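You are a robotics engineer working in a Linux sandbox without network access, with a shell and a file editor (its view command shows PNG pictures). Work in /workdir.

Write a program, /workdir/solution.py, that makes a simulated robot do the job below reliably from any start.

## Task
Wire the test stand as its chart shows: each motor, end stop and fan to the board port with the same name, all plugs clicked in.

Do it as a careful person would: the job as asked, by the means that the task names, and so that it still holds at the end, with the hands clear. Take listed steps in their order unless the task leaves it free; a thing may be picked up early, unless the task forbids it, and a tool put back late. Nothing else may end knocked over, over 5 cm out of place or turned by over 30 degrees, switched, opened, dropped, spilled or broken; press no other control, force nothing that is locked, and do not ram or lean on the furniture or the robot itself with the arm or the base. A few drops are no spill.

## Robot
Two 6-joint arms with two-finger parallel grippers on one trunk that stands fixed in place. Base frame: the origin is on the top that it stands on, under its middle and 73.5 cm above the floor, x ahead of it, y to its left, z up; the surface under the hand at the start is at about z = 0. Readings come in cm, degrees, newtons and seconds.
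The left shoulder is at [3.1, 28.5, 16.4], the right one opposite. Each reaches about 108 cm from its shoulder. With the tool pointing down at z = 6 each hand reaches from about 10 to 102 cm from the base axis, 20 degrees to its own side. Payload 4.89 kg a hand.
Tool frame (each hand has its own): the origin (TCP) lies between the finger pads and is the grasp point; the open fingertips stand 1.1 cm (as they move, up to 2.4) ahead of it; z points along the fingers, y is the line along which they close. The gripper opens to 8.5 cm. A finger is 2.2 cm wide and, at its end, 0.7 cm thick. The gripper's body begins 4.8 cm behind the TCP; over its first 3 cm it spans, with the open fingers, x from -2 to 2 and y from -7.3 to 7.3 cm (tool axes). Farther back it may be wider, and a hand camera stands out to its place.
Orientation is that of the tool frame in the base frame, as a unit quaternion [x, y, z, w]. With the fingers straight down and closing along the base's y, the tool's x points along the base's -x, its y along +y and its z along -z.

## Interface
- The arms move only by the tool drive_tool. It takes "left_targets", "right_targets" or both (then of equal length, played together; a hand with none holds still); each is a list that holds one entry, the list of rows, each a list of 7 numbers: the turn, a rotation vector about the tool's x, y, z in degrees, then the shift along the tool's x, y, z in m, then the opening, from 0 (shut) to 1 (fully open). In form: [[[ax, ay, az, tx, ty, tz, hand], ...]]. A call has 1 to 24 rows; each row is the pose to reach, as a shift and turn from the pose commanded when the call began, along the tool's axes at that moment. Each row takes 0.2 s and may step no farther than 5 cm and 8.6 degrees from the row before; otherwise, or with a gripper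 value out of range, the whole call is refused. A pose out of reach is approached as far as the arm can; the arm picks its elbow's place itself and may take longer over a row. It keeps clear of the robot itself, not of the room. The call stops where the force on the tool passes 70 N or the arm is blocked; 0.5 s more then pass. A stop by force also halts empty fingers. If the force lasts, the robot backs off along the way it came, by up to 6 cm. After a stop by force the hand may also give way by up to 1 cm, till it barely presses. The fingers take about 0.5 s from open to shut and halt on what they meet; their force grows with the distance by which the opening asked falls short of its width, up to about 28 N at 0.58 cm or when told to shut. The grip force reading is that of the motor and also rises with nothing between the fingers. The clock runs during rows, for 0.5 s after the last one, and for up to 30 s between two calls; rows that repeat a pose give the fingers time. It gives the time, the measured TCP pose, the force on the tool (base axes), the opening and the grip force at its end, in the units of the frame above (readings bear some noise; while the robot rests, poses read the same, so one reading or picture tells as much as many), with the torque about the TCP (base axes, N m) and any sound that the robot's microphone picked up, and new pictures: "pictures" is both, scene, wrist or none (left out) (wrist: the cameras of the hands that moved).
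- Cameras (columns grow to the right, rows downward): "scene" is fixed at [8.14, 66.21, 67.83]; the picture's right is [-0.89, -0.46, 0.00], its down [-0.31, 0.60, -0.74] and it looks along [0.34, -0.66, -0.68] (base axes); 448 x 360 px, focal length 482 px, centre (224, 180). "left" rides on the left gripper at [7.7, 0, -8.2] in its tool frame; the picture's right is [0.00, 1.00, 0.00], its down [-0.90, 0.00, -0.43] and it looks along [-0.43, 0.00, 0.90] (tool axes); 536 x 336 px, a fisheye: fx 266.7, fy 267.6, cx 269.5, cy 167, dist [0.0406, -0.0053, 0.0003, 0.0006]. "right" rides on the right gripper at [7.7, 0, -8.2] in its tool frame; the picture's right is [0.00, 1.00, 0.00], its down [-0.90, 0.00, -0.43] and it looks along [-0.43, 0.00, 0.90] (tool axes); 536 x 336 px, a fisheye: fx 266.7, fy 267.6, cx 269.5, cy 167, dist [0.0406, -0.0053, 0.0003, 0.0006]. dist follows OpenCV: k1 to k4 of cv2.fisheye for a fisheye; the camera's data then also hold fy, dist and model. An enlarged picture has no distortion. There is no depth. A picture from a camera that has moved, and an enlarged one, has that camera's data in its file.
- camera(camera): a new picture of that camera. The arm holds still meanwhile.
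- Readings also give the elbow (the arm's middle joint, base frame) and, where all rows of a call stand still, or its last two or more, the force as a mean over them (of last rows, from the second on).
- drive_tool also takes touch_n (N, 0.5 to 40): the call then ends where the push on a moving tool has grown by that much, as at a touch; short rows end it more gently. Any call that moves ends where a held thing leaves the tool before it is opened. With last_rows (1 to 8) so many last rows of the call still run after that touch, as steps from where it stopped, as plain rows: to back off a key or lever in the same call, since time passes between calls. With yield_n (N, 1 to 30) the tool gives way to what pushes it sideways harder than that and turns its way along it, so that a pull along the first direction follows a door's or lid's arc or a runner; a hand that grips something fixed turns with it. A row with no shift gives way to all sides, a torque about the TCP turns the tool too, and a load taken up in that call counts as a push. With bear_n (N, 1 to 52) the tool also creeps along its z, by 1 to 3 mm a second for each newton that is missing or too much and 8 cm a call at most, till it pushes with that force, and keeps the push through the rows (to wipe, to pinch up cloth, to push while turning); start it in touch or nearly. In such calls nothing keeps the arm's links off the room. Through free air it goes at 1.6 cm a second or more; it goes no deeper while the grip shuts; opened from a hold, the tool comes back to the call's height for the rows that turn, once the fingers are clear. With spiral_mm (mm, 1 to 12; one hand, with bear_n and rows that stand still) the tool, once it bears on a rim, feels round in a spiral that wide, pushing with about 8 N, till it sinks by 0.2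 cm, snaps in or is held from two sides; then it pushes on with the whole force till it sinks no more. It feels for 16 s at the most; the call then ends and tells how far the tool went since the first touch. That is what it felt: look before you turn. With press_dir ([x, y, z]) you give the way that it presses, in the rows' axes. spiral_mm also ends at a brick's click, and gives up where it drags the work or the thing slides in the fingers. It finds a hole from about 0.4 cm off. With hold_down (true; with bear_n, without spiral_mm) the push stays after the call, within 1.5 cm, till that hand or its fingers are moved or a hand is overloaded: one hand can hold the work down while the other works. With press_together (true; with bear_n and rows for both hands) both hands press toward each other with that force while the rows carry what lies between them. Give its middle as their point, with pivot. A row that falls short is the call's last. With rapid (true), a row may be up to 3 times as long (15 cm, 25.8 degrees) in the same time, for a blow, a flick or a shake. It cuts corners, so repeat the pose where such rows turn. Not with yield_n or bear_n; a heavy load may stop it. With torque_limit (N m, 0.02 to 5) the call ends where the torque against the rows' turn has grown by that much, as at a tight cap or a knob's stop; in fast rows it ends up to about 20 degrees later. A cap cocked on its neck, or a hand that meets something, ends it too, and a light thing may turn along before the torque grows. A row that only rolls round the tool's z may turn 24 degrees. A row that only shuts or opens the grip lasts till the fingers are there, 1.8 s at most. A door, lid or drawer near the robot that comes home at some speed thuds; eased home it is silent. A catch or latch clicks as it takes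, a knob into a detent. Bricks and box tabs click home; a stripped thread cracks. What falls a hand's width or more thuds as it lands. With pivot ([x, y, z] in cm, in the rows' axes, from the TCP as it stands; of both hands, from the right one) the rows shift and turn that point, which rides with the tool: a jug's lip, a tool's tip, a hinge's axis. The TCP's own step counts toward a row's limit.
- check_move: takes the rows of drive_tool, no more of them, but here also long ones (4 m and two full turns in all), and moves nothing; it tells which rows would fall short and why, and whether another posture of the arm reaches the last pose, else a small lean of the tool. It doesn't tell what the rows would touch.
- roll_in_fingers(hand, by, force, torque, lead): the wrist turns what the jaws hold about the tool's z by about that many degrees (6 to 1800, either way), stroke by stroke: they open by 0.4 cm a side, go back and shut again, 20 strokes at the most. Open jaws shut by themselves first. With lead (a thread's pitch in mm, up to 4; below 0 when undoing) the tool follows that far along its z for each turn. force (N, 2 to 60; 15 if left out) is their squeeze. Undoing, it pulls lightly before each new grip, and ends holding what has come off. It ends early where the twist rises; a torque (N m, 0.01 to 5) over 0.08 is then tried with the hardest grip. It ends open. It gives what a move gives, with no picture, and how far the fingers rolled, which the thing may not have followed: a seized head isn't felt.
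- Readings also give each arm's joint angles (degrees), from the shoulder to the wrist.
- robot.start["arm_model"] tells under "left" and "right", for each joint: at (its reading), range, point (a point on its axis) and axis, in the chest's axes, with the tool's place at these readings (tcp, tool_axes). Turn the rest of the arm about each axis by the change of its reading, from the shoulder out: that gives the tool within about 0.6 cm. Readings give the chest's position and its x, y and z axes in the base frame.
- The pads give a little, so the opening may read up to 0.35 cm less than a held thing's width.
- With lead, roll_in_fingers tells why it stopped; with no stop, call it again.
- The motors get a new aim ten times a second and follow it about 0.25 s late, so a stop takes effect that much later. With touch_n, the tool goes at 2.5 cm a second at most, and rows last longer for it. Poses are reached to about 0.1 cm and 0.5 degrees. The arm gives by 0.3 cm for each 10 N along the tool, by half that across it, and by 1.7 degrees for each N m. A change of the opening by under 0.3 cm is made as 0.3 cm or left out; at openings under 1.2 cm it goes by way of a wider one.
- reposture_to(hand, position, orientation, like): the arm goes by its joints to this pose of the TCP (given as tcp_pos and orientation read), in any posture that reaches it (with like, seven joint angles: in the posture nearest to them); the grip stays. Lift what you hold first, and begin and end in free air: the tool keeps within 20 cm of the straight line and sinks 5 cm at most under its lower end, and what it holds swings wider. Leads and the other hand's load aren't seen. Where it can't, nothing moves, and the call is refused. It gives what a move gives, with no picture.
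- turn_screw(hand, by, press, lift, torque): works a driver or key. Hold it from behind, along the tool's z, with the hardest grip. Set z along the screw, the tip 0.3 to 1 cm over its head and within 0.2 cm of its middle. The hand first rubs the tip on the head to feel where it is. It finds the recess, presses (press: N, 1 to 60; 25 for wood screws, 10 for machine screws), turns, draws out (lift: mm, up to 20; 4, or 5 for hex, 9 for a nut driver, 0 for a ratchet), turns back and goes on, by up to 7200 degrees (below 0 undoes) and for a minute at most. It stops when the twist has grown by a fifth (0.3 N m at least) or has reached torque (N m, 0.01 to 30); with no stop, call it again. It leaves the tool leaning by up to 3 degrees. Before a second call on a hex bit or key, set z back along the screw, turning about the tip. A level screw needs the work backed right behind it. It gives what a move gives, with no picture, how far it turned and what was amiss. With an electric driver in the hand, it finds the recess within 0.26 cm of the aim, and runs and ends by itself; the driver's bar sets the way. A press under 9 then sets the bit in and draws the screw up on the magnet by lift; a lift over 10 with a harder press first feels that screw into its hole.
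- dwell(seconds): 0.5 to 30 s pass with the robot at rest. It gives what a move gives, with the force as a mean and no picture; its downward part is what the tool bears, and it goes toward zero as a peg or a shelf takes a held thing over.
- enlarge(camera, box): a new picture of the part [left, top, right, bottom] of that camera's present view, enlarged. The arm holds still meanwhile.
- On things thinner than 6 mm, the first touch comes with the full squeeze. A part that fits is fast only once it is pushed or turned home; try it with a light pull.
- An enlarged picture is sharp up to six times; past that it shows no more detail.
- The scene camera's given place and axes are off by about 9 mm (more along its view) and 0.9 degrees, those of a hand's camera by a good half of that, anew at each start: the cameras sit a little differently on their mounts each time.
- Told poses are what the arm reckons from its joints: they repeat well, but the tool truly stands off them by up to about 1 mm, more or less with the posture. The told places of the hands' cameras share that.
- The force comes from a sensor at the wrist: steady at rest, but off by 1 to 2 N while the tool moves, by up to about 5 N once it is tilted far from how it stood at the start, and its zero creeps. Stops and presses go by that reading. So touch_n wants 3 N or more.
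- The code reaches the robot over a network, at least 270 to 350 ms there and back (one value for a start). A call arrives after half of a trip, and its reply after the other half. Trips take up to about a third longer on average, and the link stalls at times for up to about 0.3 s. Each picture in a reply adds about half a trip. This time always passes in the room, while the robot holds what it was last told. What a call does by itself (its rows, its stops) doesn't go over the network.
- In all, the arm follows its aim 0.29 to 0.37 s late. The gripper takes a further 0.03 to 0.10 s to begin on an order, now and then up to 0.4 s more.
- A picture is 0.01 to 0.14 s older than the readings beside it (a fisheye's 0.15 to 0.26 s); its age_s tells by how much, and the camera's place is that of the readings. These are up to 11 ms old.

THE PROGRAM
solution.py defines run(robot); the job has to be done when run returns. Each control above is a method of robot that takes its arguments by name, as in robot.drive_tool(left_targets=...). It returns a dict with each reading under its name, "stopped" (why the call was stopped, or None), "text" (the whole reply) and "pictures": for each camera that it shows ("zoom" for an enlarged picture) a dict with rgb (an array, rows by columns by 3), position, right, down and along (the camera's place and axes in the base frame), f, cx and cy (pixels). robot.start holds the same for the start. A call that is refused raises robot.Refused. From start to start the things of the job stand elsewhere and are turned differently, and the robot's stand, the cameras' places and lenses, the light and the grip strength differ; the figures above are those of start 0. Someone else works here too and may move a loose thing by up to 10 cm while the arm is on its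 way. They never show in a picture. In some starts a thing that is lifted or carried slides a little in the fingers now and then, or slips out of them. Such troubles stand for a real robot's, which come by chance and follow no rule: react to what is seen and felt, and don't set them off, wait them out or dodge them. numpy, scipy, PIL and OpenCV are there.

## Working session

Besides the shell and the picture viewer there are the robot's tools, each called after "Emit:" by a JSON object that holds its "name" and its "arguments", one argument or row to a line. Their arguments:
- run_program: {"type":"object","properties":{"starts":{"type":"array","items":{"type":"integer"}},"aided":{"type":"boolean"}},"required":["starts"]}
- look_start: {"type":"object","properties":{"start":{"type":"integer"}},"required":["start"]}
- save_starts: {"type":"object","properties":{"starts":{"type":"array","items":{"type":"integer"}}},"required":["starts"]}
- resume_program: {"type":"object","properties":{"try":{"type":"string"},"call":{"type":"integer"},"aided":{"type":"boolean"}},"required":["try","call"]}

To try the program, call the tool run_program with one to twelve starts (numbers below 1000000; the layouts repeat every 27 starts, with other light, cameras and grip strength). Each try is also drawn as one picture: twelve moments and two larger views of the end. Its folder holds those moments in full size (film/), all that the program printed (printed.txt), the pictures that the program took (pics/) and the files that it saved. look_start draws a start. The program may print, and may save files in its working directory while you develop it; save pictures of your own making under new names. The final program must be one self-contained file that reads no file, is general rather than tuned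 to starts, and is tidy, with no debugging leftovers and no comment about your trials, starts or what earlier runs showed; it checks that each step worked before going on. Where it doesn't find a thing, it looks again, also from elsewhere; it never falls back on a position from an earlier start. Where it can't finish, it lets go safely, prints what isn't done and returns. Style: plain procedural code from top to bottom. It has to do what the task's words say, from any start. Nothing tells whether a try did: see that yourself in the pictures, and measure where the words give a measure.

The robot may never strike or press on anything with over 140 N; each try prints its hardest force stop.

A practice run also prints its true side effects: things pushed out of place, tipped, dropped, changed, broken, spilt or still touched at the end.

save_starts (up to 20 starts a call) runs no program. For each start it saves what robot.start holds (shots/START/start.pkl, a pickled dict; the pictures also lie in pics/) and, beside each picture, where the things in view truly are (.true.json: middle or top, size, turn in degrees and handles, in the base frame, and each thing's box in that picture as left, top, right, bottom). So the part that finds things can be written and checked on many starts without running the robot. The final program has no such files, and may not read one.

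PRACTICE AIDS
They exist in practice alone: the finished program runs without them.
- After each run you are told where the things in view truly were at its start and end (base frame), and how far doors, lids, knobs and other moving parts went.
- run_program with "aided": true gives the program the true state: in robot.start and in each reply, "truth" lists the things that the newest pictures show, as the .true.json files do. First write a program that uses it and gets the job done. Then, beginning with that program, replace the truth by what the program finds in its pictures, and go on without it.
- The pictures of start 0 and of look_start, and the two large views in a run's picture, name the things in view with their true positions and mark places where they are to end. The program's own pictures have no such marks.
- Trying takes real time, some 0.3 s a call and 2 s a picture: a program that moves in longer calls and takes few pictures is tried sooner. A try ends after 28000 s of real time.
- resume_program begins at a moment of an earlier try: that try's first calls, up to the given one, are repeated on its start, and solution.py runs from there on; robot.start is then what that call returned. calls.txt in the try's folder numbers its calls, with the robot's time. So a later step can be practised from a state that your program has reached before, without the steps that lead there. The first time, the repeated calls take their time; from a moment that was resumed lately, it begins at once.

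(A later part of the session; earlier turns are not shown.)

Emit:
{"name": "run_program", "arguments": {
  "starts": [201,209,202,204,205,191,195,212,213,190,192,210]
}}

```text
start 201: the program ran to its end; ended at 1434 s after 764 calls; force stops 0; side effects: none; picture: runs/039_start201/film.png
truly, at the start (base frame, cm): red fan lead middle [26.8, 20.1, 0.2]; red lead plug middle [36.4, 21.4, 0.6], turned -94.0 degrees; red lead plug middle [36.1, 17.6, 0.6], turned -94.0 degrees; yellow end stop lead middle [29.6, -8.2, 0.3]; yellow lead plug middle [39.0, -10.2, 0.6], turned -113.0 degrees; yellow lead plug middle [37.4, -13.6, 0.6], turned -113.0 degrees; black motor lead middle [20.5, 12.6, 0.2]; black lead plug middle [30.0, 13.8, 0.6], turned -94.0 degrees; black lead plug middle [29.8, 10.0, 0.6], turned -94.0 degrees; black motor lead middle [26.9, 34.8, 0.4]; black lead plug middle [34.2, 40.9, 0.6], turned -67.0 degrees; black lead plug middle [36.5, 37.0, 0.6], turned -65.0 degrees; black motor lead middle [29.9, 6.2, 0.2]; black lead plug middle [37.1, 12.6, 0.6], turned -62.0 degrees; black lead plug middle [38.9, 9.3, 0.6], turned -62.0 degrees; black motor lead middle [24.9, -26.6, 0.2]
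truly, at the end (base frame, cm): red fan lead middle [34.5, 28.9, 1.7]; red lead plug middle [42.6, 38.4, 3.0], turned -90.0 degrees; red lead plug middle [42.6, 19.2, 3.0], turned -90.0 degrees; yellow end stop lead middle [34.4, -8.8, 1.6]; yellow lead plug middle [42.6, 0.0, 3.0], turned -89.0 degrees; yellow lead plug middle [42.6, -17.8, 3.0], turned -90.0 degrees; black motor lead middle [34.0, 17.0, 1.4]; black lead plug middle [42.6, 24.4, 3.0], turned -89.0 degrees; black lead plug middle [42.6, 9.6, 3.0], turned -91.0 degrees; black motor lead middle [34.1, 20.9, 1.6]; black lead plug middle [42.6, 29.2, 3.0], turned -90.0 degrees; black lead plug middle [42.6, 12.8, 3.0], turned -90.0 degrees; black motor lead middle [34.0, -1.3, 1.5]; black lead plug middle [42.6, 6.4, 3.0], turned -89.0 degrees; black lead plug middle [42.6, -8.4, 3.0], turned -90.0 degrees; black motor lead middle [34.1, -5.0, 1.6]
All leads are wired and clicked in.

start 209: the program ran to its end; ended at 1406 s after 739 calls; force stops 0; side effects: none; picture: runs/039_start209/film.png
truly, at the start (base frame, cm): red fan lead middle [27.2, 7.6, 0.2]; red lead plug middle [36.0, 10.6, 0.6], turned -86.0 degrees; red lead plug middle [37.1, 6.9, 0.6], turned -86.0 degrees; yellow end stop lead middle [27.7, -21.2, 0.2]; yellow lead plug middle [37.2, -22.6, 0.6], turned -110.0 degrees; yellow lead plug middle [35.9, -26.2, 0.6], turned -110.0 degrees; black motor lead middle [29.1, 1.6, 0.2]; black lead plug middle [38.5, 3.4, 0.6], turned -91.0 degrees; black lead plug middle [38.5, -0.4, 0.6], turned -91.0 degrees; black motor lead middle [19.3, 25.8, 0.2]; black lead plug middle [28.9, 26.9, 0.6], turned -95.0 degrees; black lead plug middle [28.6, 23.2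, 0.6], turned -95.0 degrees; black motor lead middle [21.3, -10.7, 0.4]; black lead plug middle [29.5, -5.7, 0.6], turned -70.0 degrees; black lead plug middle [30.8, -9.4, 0.7], turned -70.0 degrees; black motor lead middle [23.9, -34.3, 0.2]
truly, at the end (base frame, cm): red fan lead middle [34.5, 18.8, 1.8]; red lead plug middle [42.6, 28.4, 3.0], turned -90.0 degrees; red lead plug middle [42.6, 9.2, 3.0], turned -90.0 degrees; yellow end stop lead middle [34.4, -18.9, 1.6]; yellow lead plug middle [42.6, -10.0, 3.0], turned -89.0 degrees; yellow lead plug middle [42.6, -27.8, 3.0], turned -90.0 degrees; black motor lead middle [33.9, 6.9, 1.5]; black lead plug middle [42.6, 14.4, 3.0], turned -89.0 degrees; black lead plug middle [42.6, -0.4, 3.0], turned -90.0 degrees; black motor lead middle [34.1, 10.9, 1.7]; black lead plug middle [42.6, 19.2, 3.0], turned -89.0 degrees; black lead plug middle [42.6, 2.8, 3.0], turned -91.0 degrees; black motor lead middle [33.9, -11.1, 1.4]; black lead plug middle [42.6, -3.6, 3.0], turned -89.0 degrees; black lead plug middle [42.5, -18.4, 3.0], turned -92.0 degrees; black motor lead middle [34.1, -15.0, 1.6]
All leads are wired and clicked in.

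start 202: the program ran to its end; ended at 1760 s after 885 calls; force stops 0; side effects: none; picture: runs/039_start202/film.png
truly, at the start (base frame, cm): red fan lead middle [21.2, 7.0, 0.3]; red lead plug middle [30.8, 7.8, 0.6], turned -96.0 degrees; red lead plug middle [30.3, 3.9, 0.6], turned -95.0 degrees; yellow end stop lead middle [22.7, -24.3, 0.2]; yellow lead plug middle [32.2, -22.6, 0.6], turned -91.0 degrees; yellow lead plug middle [32.1, -26.4, 0.6], turned -91.0 degrees; black motor lead middle [27.1, 2.1, 0.4]; black lead plug middle [36.7, 0.0, 0.6], turned -123.0 degrees; black lead plug middle [34.6, -3.3, 0.6], turned -123.0 degrees; black motor lead middle [29.7, 23.7, 0.2]; black lead plug middle [39.1, 25.6, 0.6], turned -90.0 degrees; black lead plug middle [39.1, 21.8, 0.6], turned -90.0 degrees; black motor lead middle [29.7, -10.7, 0.2]; black lead plug middle [38.8, -8.1, 0.6], turned -84.0 degrees; black lead plug middle [39.2, -11.9, 0.6], turned -84.0 degrees; black motor lead middle [24.4, -37.5, 0.2]
truly, at the end (base frame, cm): red fan lead middle [34.6, 13.8, 1.8]; red lead plug middle [42.6, 23.4, 3.0], turned -90.0 degrees; red lead plug middle [42.6, 4.2, 3.0], turned -90.0 degrees; yellow end stop lead middle [34.4, -23.8, 1.5]; yellow lead plug middle [42.6, -15.0, 3.0], turned -89.0 degrees; yellow lead plug middle [42.6, -32.8, 3.0], turned -91.0 degrees; black motor lead middle [34.1, 1.4, 1.5]; black lead plug middle [42.6, 9.4, 3.0], turned -90.0 degrees; black lead plug middle [42.6, -5.4, 3.0], turned -90.0 degrees; black motor lead middle [34.1, 5.9, 1.7]; black lead plug middle [42.6, 14.2, 3.0], turned -89.0 degrees; black lead plug middle [42.6, -2.2, 3.0], turned -91.0 degrees; black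 motor lead middle [33.9, -16.1, 1.4]; black lead plug middle [42.6, -8.6, 3.0], turned -88.0 degrees; black lead plug middle [42.6, -23.4, 3.0], turned -91.0 degrees; black motor lead middle [34.1, -20.0, 1.6]
All leads are wired and clicked in.

start 204: the program ran to its end; ended at 1421 s after 725 calls; force stops 0; side effects: none; picture: runs/039_start204/film.png
truly, at the start (base frame, cm): red fan lead middle [19.8, 10.7, 0.2]; red lead plug middle [29.5, 10.4, 0.6], turned -100.0 degrees; red lead plug middle [28.6, 7.3, 0.6], turned -102.0 degrees; yellow end stop lead middle [29.6, -27.0, 0.4]; yellow lead plug middle [38.0, -22.2, 0.6], turned -72.0 degrees; yellow lead plug middle [38.9, -25.7, 0.6], turned -69.0 degrees; black motor lead middle [29.4, 5.3, 0.2]; black lead plug middle [39.0, 7.8, 0.6], turned -108.0 degrees; black lead plug middle [37.8, 4.2, 0.6], turned -108.0 degrees; black motor lead middle [24.9, 26.3, 0.2]; black lead plug middle [34.4, 27.1, 0.6], turned -96.0 degrees; black lead plug middle [34.0, 23.3, 0.6], turned -96.0 degrees; black motor lead middle [29.5, -5.5, 0.2]; black lead plug middle [38.8, -8.0, 0.6], turned -116.0 degrees; black lead plug middle [37.1, -11.4, 0.6], turned -116.0 degrees; black motor lead middle [25.3, -32.5, 0.3]
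truly, at the end (base frame, cm): red fan lead middle [34.5, 18.9, 1.8]; red lead plug middle [42.6, 28.4, 3.0], turned -90.0 degrees; red lead plug middle [42.6, 9.2, 3.0], turned -90.0 degrees; yellow end stop lead middle [34.3, -18.8, 1.4]; yellow lead plug middle [42.6, -10.0, 3.0], turned -89.0 degrees; yellow lead plug middle [42.5, -27.8, 3.0], turned -92.0 degrees; black motor lead middle [34.3, 5.8, 1.5]; black lead plug middle [42.6, 14.4, 3.0], turned -89.0 degrees; black lead plug middle [42.6, -0.4, 3.0], turned -90.0 degrees; black motor lead middle [34.1, 11.1, 1.7]; black lead plug middle [42.6, 19.2, 3.0], turned -90.0 degrees; black lead plug middle [42.6, 2.9, 3.0], turned -93.0 degrees; black motor lead middle [33.9, -11.1, 1.4]; black lead plug middle [42.6, -3.6, 3.0], turned -88.0 degrees; black lead plug middle [42.6, -18.4, 3.0], turned -91.0 degrees; black motor lead middle [34.1, -15.0, 1.6]
All leads are wired and clicked in.

start 205: the program ran to its end; ended at 1582 s after 785 calls; force stops 0; side effects: none; picture: runs/039_start205/film.png
truly, at the start (base frame, cm): red fan lead middle [29.1, 6.2, 0.4]; red lead plug middle [36.8, 11.8, 0.6], turned -71.0 degrees; red lead plug middle [38.7, 8.0, 0.6], turned -65.0 degrees; yellow end stop lead middle [18.9, -24.3, 0.2]; yellow lead plug middle [26.7, -18.8, 0.6], turned -66.0 degrees; yellow lead plug middle [28.3, -22.3, 0.6], turned -66.0 degrees; black motor lead middle [27.0, 4.6, 0.3]; black lead plug middle [36.5, 4.1, 0.6], turned -107.0 degrees; black lead plug middle [35.6, 0.2, 0.6], turned -103.0 degrees; black motor lead middle [19.3, 23.3, 0.2]; black lead plug middle [27.8, 27.6, 0.6], turned -75.0 degrees; black lead plug middle [28.9, 23.9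, 0.6], turned -75.0 degrees; black motor lead middle [21.5, -6.3, 0.2]; black lead plug middle [31.1, -5.7, 0.6], turned -97.0 degrees; black lead plug middle [30.6, -9.4, 0.6], turned -97.0 degrees; black motor lead middle [24.4, -32.6, 0.2]
truly, at the end (base frame, cm): red fan lead middle [34.8, 18.5, 1.7]; red lead plug middle [42.6, 28.4, 3.0], turned -90.0 degrees; red lead plug middle [42.6, 9.2, 3.0], turned -90.0 degrees; yellow end stop lead middle [34.4, -18.8, 1.6]; yellow lead plug middle [42.6, -10.0, 3.0], turned -89.0 degrees; yellow lead plug middle [42.6, -27.8, 3.0], turned -91.0 degrees; black motor lead middle [33.9, 6.9, 1.4]; black lead plug middle [42.6, 14.4, 3.0], turned -89.0 degrees; black lead plug middle [42.6, -0.4, 3.0], turned -91.0 degrees; black motor lead middle [34.1, 11.0, 1.6]; black lead plug middle [42.6, 19.2, 3.0], turned -89.0 degrees; black lead plug middle [42.5, 2.8, 3.0], turned -91.0 degrees; black motor lead middle [34.0, -11.1, 1.5]; black lead plug middle [42.6, -3.6, 3.0], turned -89.0 degrees; black lead plug middle [42.6, -18.4, 3.0], turned -91.0 degrees; black motor lead middle [34.1, -15.0, 1.7]
All leads are wired and clicked in.

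start 191: the program ran to its end; ended at 1693 s after 842 calls; force stops 0; side effects: none; picture: runs/039_start191/film.png
truly, at the start (base frame, cm): red fan lead middle [23.4, 11.6, 0.2]; red lead plug middle [33.0, 12.4, 0.6], turned -97.0 degrees; red lead plug middle [32.5, 8.6, 0.6], turned -97.0 degrees; yellow end stop lead middle [21.8, -15.9, 0.2]; yellow lead plug middle [30.8, -19.1, 0.6], turned -121.0 degrees; yellow lead plug middle [28.8, -22.4, 0.6], turned -121.0 degrees; black motor lead middle [28.6, 0.8, 0.2]; black lead plug middle [37.9, 3.1, 0.6], turned -87.0 degrees; black lead plug middle [38.1, -0.7, 0.6], turned -87.0 degrees; black motor lead middle [24.7, 23.3, 0.3]; black lead plug middle [32.1, 29.5, 0.6], turned -61.0 degrees; black lead plug middle [33.8, 26.1, 0.6], turned -60.0 degrees; black motor lead middle [20.9, -6.5, 0.2]; black lead plug middle [29.7, -2.6, 0.6], turned -77.0 degrees; black lead plug middle [30.5, -6.3, 0.6], turned -77.0 degrees; black motor lead middle [24.5, -31.1, 0.2]
truly, at the end (base frame, cm): red fan lead middle [34.5, 18.8, 1.7]; red lead plug middle [42.5, 28.4, 3.0], turned -90.0 degrees; red lead plug middle [42.6, 9.2, 3.0], turned -90.0 degrees; yellow end stop lead middle [34.4, -18.8, 1.6]; yellow lead plug middle [42.6, -10.0, 3.0], turned -90.0 degrees; yellow lead plug middle [42.7, -27.8, 3.0], turned -90.0 degrees; black motor lead middle [33.9, 7.0, 1.4]; black lead plug middle [42.5, 14.4, 3.0], turned -88.0 degrees; black lead plug middle [42.6, -0.4, 3.0], turned -91.0 degrees; black motor lead middle [34.1, 11.0, 1.6]; black lead plug middle [42.6, 19.2, 3.0], turned -90.0 degrees; black lead plug middle [42.6, 2.9, 3.0], turned -93.0 degrees; black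 motor lead middle [33.9, -11.1, 1.5]; black lead plug middle [42.6, -3.6, 3.0], turned -89.0 degrees; black lead plug middle [42.6, -18.4, 3.0], turned -91.0 degrees; black motor lead middle [34.1, -15.0, 1.7]
All leads are wired and clicked in.

start 195: the program ran to its end; ended at 1560 s after 742 calls; force stops 0; side effects: none; picture: runs/039_start195/film.png
truly, at the start (base frame, cm): red fan lead middle [30.0, 14.1, 0.2]; red lead plug middle [39.5, 15.4, 0.6], turned -94.0 degrees; red lead plug middle [39.3, 11.6, 0.6], turned -93.0 degrees; yellow end stop lead middle [25.1, -17.6, 0.4]; yellow lead plug middle [33.9, -21.9, 0.6], turned -128.0 degrees; yellow lead plug middle [31.2, -24.8, 0.6], turned -123.0 degrees; black motor lead middle [24.8, -0.5, 0.4]; black lead plug middle [33.6, 4.2, 0.6], turned -70.0 degrees; black lead plug middle [33.9, 0.6, 0.6], turned -72.0 degrees; black motor lead middle [21.1, 26.4, 0.2]; black lead plug middle [30.7, 25.5, 0.6], turned -106.0 degrees; black lead plug middle [29.6, 21.9, 0.6], turned -106.0 degrees; black motor lead middle [25.7, -5.9, 0.3]; black lead plug middle [35.0, -4.9, 0.6], turned -96.0 degrees; black lead plug middle [35.1, -8.7, 0.6], turned -96.0 degrees; black motor lead middle [25.7, -32.3, 0.2]
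truly, at the end (base frame, cm): red fan lead middle [34.4, 18.8, 1.8]; red lead plug middle [42.5, 28.4, 3.0], turned -90.0 degrees; red lead plug middle [42.5, 9.2, 3.0], turned -91.0 degrees; yellow end stop lead middle [34.7, -18.0, 1.5]; yellow lead plug middle [42.6, -10.0, 3.0], turned -89.0 degrees; yellow lead plug middle [42.6, -27.8, 3.0], turned -90.0 degrees; black motor lead middle [34.0, 6.6, 1.4]; black lead plug middle [42.6, 14.4, 3.0], turned -89.0 degrees; black lead plug middle [42.6, -0.4, 3.0], turned -91.0 degrees; black motor lead middle [34.1, 11.0, 1.6]; black lead plug middle [42.6, 19.2, 3.0], turned -90.0 degrees; black lead plug middle [42.5, 2.8, 3.0], turned -91.0 degrees; black motor lead middle [33.9, -11.2, 1.5]; black lead plug middle [42.6, -3.7, 3.0], turned -88.0 degrees; black lead plug middle [42.6, -18.4, 3.0], turned -90.0 degrees; black motor lead middle [34.2, -15.7, 1.5]
All leads are wired and clicked in.

start 212: the program ran to its end; ended at 1442 s after 771 calls; force stops 0; side effects: none; picture: runs/039_start212/film.png
truly, at the start (base frame, cm): red fan lead middle [25.1, -0.6, 0.2]; red lead plug middle [34.7, 0.7, 0.6], turned -94.0 degrees; red lead plug middle [34.4, -3.1, 0.6], turned -94.0 degrees; yellow end stop lead middle [19.9, -29.3, 0.4]; yellow lead plug middle [30.1, -31.2, 0.6], turned -109.0 degrees; yellow lead plug middle [27.0, -34.7, 0.6], turned -109.0 degrees; black motor lead middle [21.2, -8.6, 0.2]; black lead plug middle [30.6, -6.8, 0.6], turned -91.0 degrees; black lead plug middle [30.6, -10.6, 0.6], turned -91.0 degrees; black motor lead middle [29.6, 21.6, 0.2]; black lead plug middle [39.1, 20.1, 0.6], turned -111.0 degrees; black lead plug middle [37.7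, 16.5, 0.6], turned -111.0 degrees; black motor lead middle [29.2, -18.5, 0.2]; black lead plug middle [37.6, -17.5, 0.6], turned -71.0 degrees; black lead plug middle [38.8, -21.0, 0.6], turned -71.0 degrees; black motor lead middle [24.9, -41.1, 0.2]
truly, at the end (base frame, cm): red fan lead middle [34.6, 8.7, 1.7]; red lead plug middle [42.6, 18.4, 3.0], turned -90.0 degrees; red lead plug middle [42.6, -0.8, 3.0], turned -90.0 degrees; yellow end stop lead middle [35.0, -28.6, 2.0]; yellow lead plug middle [42.7, -20.0, 3.0], turned -90.0 degrees; yellow lead plug middle [42.6, -37.8, 3.0], turned -91.0 degrees; black motor lead middle [33.9, -3.0, 1.5]; black lead plug middle [42.6, 4.4, 3.0], turned -89.0 degrees; black lead plug middle [42.6, -10.4, 3.0], turned -91.0 degrees; black motor lead middle [34.1, 0.9, 1.6]; black lead plug middle [42.6, 9.2, 3.0], turned -90.0 degrees; black lead plug middle [42.6, -7.1, 3.0], turned -91.0 degrees; black motor lead middle [34.3, -19.9, 1.4]; black lead plug middle [42.6, -13.6, 3.0], turned -88.0 degrees; black lead plug middle [42.7, -28.4, 3.0], turned -90.0 degrees; black motor lead middle [34.2, -25.6, 1.6]
Not wired: PART FAN

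start 213: the program ran to its end; ended at 1514 s after 745 calls; force stops 0; side effects: none; picture: runs/039_start213/film.png
truly, at the start (base frame, cm): red fan lead middle [18.4, 10.6, 0.3]; red lead plug middle [27.6, 8.9, 0.6], turned -110.0 degrees; red lead plug middle [27.0, 6.6, 0.6], turned -105.0 degrees; yellow end stop lead middle [19.1, -25.1, 0.4]; yellow lead plug middle [26.2, -19.1, 0.6], turned -65.0 degrees; yellow lead plug middle [28.3, -21.9, 0.6], turned -62.0 degrees; black motor lead middle [24.1, 4.1, 0.2]; black lead plug middle [33.8, 4.9, 0.6], turned -103.0 degrees; black lead plug middle [33.0, 1.2, 0.6], turned -103.0 degrees; black motor lead middle [24.6, 32.0, 0.2]; black lead plug middle [34.2, 31.5, 0.6], turned -105.0 degrees; black lead plug middle [33.2, 27.8, 0.6], turned -105.0 degrees; black motor lead middle [29.5, -8.1, 0.2]; black lead plug middle [38.9, -7.5, 0.6], turned -92.0 degrees; black lead plug middle [38.7, -11.3, 0.6], turned -92.0 degrees; black motor lead middle [23.3, -28.3, 0.2]
truly, at the end (base frame, cm): red fan lead middle [34.5, 18.7, 2.1]; red lead plug middle [42.5, 9.2, 3.0], turned 89.0 degrees; red lead plug middle [42.6, 28.4, 3.0], turned 90.0 degrees; yellow end stop lead middle [34.4, -18.8, 1.6]; yellow lead plug middle [42.6, -10.0, 3.0], turned -90.0 degrees; yellow lead plug middle [42.6, -27.8, 3.0], turned -90.0 degrees; black motor lead middle [34.0, 6.6, 1.3]; black lead plug middle [42.6, 14.4, 3.0], turned -89.0 degrees; black lead plug middle [42.6, -0.4, 3.0], turned -91.0 degrees; black motor lead middle [34.1, 11.1, 1.5]; black lead plug middle [42.6, 19.2, 3.0], turned -89.0 degrees; black lead plug middle [42.5, 2.8, 3.0], turned -92.0 degrees; black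 motor lead middle [34.0, -10.7, 1.5]; black lead plug middle [42.6, -3.6, 3.0], turned -90.0 degrees; black lead plug middle [42.6, -18.4, 3.0], turned -91.0 degrees; black motor lead middle [34.1, -15.0, 1.6]
All leads are wired and clicked in.

start 190: the program ran to its end; ended at 1605 s after 822 calls; force stops 0; side effects: none; picture: runs/039_start190/film.png
truly, at the start (base frame, cm): red fan lead middle [20.9, 10.3, 0.4]; red lead plug middle [30.3, 12.7, 0.6], turned -85.0 degrees; red lead plug middle [30.4, 8.9, 0.6], turned -86.0 degrees; yellow end stop lead middle [20.0, -26.3, 0.3]; yellow lead plug middle [28.1, -21.8, 0.6], turned -75.0 degrees; yellow lead plug middle [29.8, -25.2, 0.6], turned -75.0 degrees; black motor lead middle [25.0, 4.8, 0.3]; black lead plug middle [34.3, 3.4, 0.6], turned -109.0 degrees; black lead plug middle [33.4, -0.1, 0.6], turned -109.0 degrees; black motor lead middle [28.1, 30.2, 0.2]; black lead plug middle [37.4, 32.8, 0.6], turned -86.0 degrees; black lead plug middle [37.7, 29.0, 0.6], turned -86.0 degrees; black motor lead middle [28.0, -3.2, 0.2]; black lead plug middle [37.5, -4.4, 0.6], turned -108.0 degrees; black lead plug middle [36.3, -8.0, 0.6], turned -108.0 degrees; black motor lead middle [13.0, -24.5, 0.2]
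truly, at the end (base frame, cm): red fan lead middle [34.5, 19.1, 1.8]; red lead plug middle [42.6, 28.4, 3.0], turned -90.0 degrees; red lead plug middle [42.6, 9.2, 3.0], turned -90.0 degrees; yellow end stop lead middle [34.4, -18.8, 1.6]; yellow lead plug middle [42.6, -10.0, 3.0], turned -90.0 degrees; yellow lead plug middle [42.6, -27.8, 3.0], turned -91.0 degrees; black motor lead middle [33.9, 7.1, 1.4]; black lead plug middle [42.6, 14.4, 3.0], turned -89.0 degrees; black lead plug middle [42.5, -0.4, 3.0], turned -92.0 degrees; black motor lead middle [34.1, 10.9, 1.6]; black lead plug middle [42.6, 19.2, 3.0], turned -89.0 degrees; black lead plug middle [42.6, 2.8, 3.0], turned -91.0 degrees; black motor lead middle [34.0, -11.0, 1.5]; black lead plug middle [42.6, -3.6, 3.0], turned -90.0 degrees; black lead plug middle [42.6, -18.4, 3.0], turned -91.0 degrees; black motor lead middle [34.1, -15.0, 1.7]
All leads are wired and clicked in.

start 192: the program ran to its end; ended at 1348 s after 715 calls; force stops 0; side effects: none; picture: runs/039_start192/film.png
truly, at the start (base frame, cm): red fan lead middle [16.8, 5.4, 0.2]; red lead plug middle [26.4, 6.7, 0.6], turned -94.0 degrees; red lead plug middle [26.1, 2.9, 0.6], turned -94.0 degrees; yellow end stop lead middle [21.7, -30.6, 0.3]; yellow lead plug middle [29.6, -24.9, 0.6], turned -66.0 degrees; yellow lead plug middle [31.0, -28.5, 0.6], turned -64.0 degrees; black motor lead middle [25.7, 0.6, 0.2]; black lead plug middle [33.4, 6.7, 0.6], turned -91.0 degrees; black lead plug middle [33.3, 2.9, 0.6], turned -91.0 degrees; black motor lead middle [19.5, 25.4, 0.2]; black lead plug middle [28.4, 21.8, 0.6], turned -123.0 degrees; black lead plug middle [26.4, 18.6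, 0.6], turned -123.0 degrees; black motor lead middle [16.1, -9.4, 0.2]; black lead plug middle [25.5, -7.5, 0.6], turned -90.0 degrees; black lead plug middle [25.5, -11.3, 0.6], turned -90.0 degrees; black motor lead middle [23.4, -36.8, 0.3]
truly, at the end (base frame, cm): red fan lead middle [29.5, 13.8, 1.8]; red lead plug middle [37.5, 23.4, 3.0], turned -90.0 degrees; red lead plug middle [37.6, 4.2, 3.0], turned -90.0 degrees; yellow end stop lead middle [29.4, -23.9, 1.4]; yellow lead plug middle [37.5, -15.0, 3.0], turned -88.0 degrees; yellow lead plug middle [37.6, -32.8, 3.0], turned -91.0 degrees; black motor lead middle [30.6, 1.9, 1.6]; black lead plug middle [37.6, -5.4, 3.0], turned -91.0 degrees; black lead plug middle [37.6, 9.4, 3.0], turned -90.0 degrees; black motor lead middle [29.1, 6.0, 1.6]; black lead plug middle [37.6, 14.2, 3.0], turned -90.0 degrees; black lead plug middle [37.6, -2.2, 3.0], turned -92.0 degrees; black motor lead middle [29.0, -16.2, 1.4]; black lead plug middle [37.6, -8.6, 3.0], turned -89.0 degrees; black lead plug middle [37.7, -23.4, 3.0], turned -90.0 degrees; black motor lead middle [29.2, -20.0, 1.6]
All leads are wired and clicked in.

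start 210: the program ran to its end; ended at 1649 s after 830 calls; force stops 0; side effects: none; picture: runs/039_start210/film.png
truly, at the start (base frame, cm): red fan lead middle [20.3, 9.0, 0.2]; red lead plug middle [29.8, 10.4, 0.6], turned -93.0 degrees; red lead plug middle [29.7, 6.6, 0.6], turned -93.0 degrees; yellow end stop lead middle [29.3, -11.6, 0.2]; yellow lead plug middle [37.9, -7.5, 0.6], turned -76.0 degrees; yellow lead plug middle [38.9, -11.1, 0.6], turned -76.0 degrees; black motor lead middle [29.0, 2.9, 0.5]; black lead plug middle [36.5, 9.3, 0.6], turned -72.0 degrees; black lead plug middle [37.7, 5.7, 0.6], turned -72.0 degrees; black motor lead middle [26.1, 20.7, 0.2]; black lead plug middle [32.7, 27.6, 0.6], turned -54.0 degrees; black lead plug middle [34.9, 24.5, 0.6], turned -55.0 degrees; black motor lead middle [29.8, 2.1, 0.2]; black lead plug middle [39.3, 1.3, 0.6], turned -106.0 degrees; black lead plug middle [38.3, -2.4, 0.6], turned -106.0 degrees; black motor lead middle [29.9, -31.6, 0.2]
truly, at the end (base frame, cm): red fan lead middle [34.6, 18.8, 1.8]; red lead plug middle [42.6, 28.4, 3.0], turned -90.0 degrees; red lead plug middle [42.6, 9.2, 3.0], turned -90.0 degrees; yellow end stop lead middle [34.4, -18.8, 1.5]; yellow lead plug middle [42.6, -10.0, 3.0], turned -89.0 degrees; yellow lead plug middle [42.6, -27.8, 3.0], turned -90.0 degrees; black motor lead middle [34.0, 6.3, 1.4]; black lead plug middle [42.6, 14.4, 3.0], turned -90.0 degrees; black lead plug middle [42.6, -0.4, 3.0], turned -91.0 degrees; black motor lead middle [34.1, 11.0, 1.7]; black lead plug middle [42.6, 19.2, 3.0], turned -90.0 degrees; black lead plug middle [42.6, 2.8, 3.0], turned -91.0 degrees; black motor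 lead middle [33.9, -11.1, 1.4]; black lead plug middle [42.6, -3.6, 3.0], turned -89.0 degrees; black lead plug middle [42.6, -18.3, 3.0], turned -93.0 degrees; black motor lead middle [34.1, -15.0, 1.6]
All leads are wired and clicked in.
```

```bash
cd /workdir; ls; ls -d */039* 2>/dev/null; ls runs 2>/dev/null | tail -20; cat dev/fin.py; cat dev/seq.py; cmp solution.py dev/final_039.py; wc solution.py
```

```text
__pycache__
dev
pics
runs
shots
solution.py
start0
v
runs/039_start190
runs/039_start191
runs/039_start192
runs/039_start195
runs/039_start201
runs/039_start202
runs/039_start204
runs/039_start205
runs/039_start209
runs/039_start210
runs/039_start212
runs/039_start213
035_start183
035_start184
035_start185
035_start186
035_start187
035_start188
037_start174
038_start174
039_start190
039_start191
039_start192
039_start195
039_start201
039_start202
039_start204
039_start205
039_start209
039_start210
039_start212
039_start213
import glob,sys,json,re
exec(open('/workdir/dev/p1.py').read())
# fin.py RUN [k]: the last pictures of each try, seen from above
ims=[]
for d in sorted(glob.glob(f'/workdir/runs/{sys.argv[1]}_start*'),key=lambda d:int(d.split('start')[1])):
    fs=sorted(glob.glob(d+'/pics/*_zoom.png'),key=lambda f:int(f.split('/')[-1].split('_')[0]))[-4:]
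    cams=[camera(dict(json.load(open(f[:-3]+'json')),rgb=cv2.imread(f))) for f in fs]
    mid=np.mean([c['place'] for c in cams],0)
    xs=mid[0]+np.arange(21.5,-1.5,-0.11); ys=mid[1]+np.arange(34.5,-34.5,-0.11)
    g=np.stack(np.meshgrid(xs,ys,[2.5],indexing='ij'),-1)[:,:,0]
    im=np.zeros(g.shape,np.uint8)
    for c in cams:
        px=project(c,g); m=in_picture(c,px)&((g[...,1]-mid[1])*(c['place'][1]-mid[1])>=0)
        im[m]=sample(c['rgb'],px)[m]
    im=(255*(im/np.percentile(im[120:],70)*0.66).clip(0,1)**0.85).astype(np.uint8)
    cv2.putText(im,d.split('start')[1],(3,im.shape[0]-6),0,0.7,(255,0,0),2); ims.append(im)
if len(ims)%2: ims.append(ims[0]*0)
cv2.imwrite('/workdir/v/a.png',np.vstack([np.hstack(ims[k:k+2]) for k in range(0,len(ims),2)]))
import glob,sys,json
exec(open('/workdir/dev/p1.py').read())
# seq.py RUNDIR lo hi [step]: surveys of a try without log, from its pics
d='/workdir/runs/'+sys.argv[1]; lo,hi=int(sys.argv[2]),int(sys.argv[3]); st=int(sys.argv[4]) if len(sys.argv)>4 else 1
fs=sorted(glob.glob(d+'/pics/*_zoom.png'),key=lambda f:int(f.split('/')[-1].split('_')[0]))
js=[json.load(open(f[:-3]+'json')) for f in fs]
pairs=[i for i in range(len(fs)-1) if js[i]['position']==js[i+1]['position'] and js[i]['position'][2]>40]
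print(len(pairs),'surveys')
ims=[]
for n in list(range(len(pairs)))[lo:hi:st]:
    i=pairs[n]; cams=[camera(dict(js[k],rgb=cv2.imread(fs[k]))) for k in (i,i+1)]
    mid=cams[0]['place']; xs=mid[0]+np.arange(20,-16,-0.13); ys=mid[1]+np.arange(19,-22,-0.13)
    g=np.stack(np.meshgrid(xs,ys,[0.3],indexing='ij'),-1)[:,:,0]; im=np.zeros(g.shape,np.uint8)
    for c in cams:
        px=project(c,g); m=in_picture(c,px); im[m]=sample(c['rgb'],px)[m]
    im=(255*(im/np.percentile(im[60:],70)*0.66).clip(0,1)**0.85).astype(np.uint8)
    cv2.putText(im,f"{n}:{fs[i].split('/')[-1].split('_')[0]}",(3,im.shape[0]-6),0,0.5,(255,0,0),2); ims.append(im)
while len(ims)%4: ims.append(ims[0]*0)
cv2.imwrite('/workdir/v/a.png',np.vstack([np.hstack(ims[k:k+4]) for k in range(0,len(ims),4)]))
 1448  9461 71884 solution.py
```

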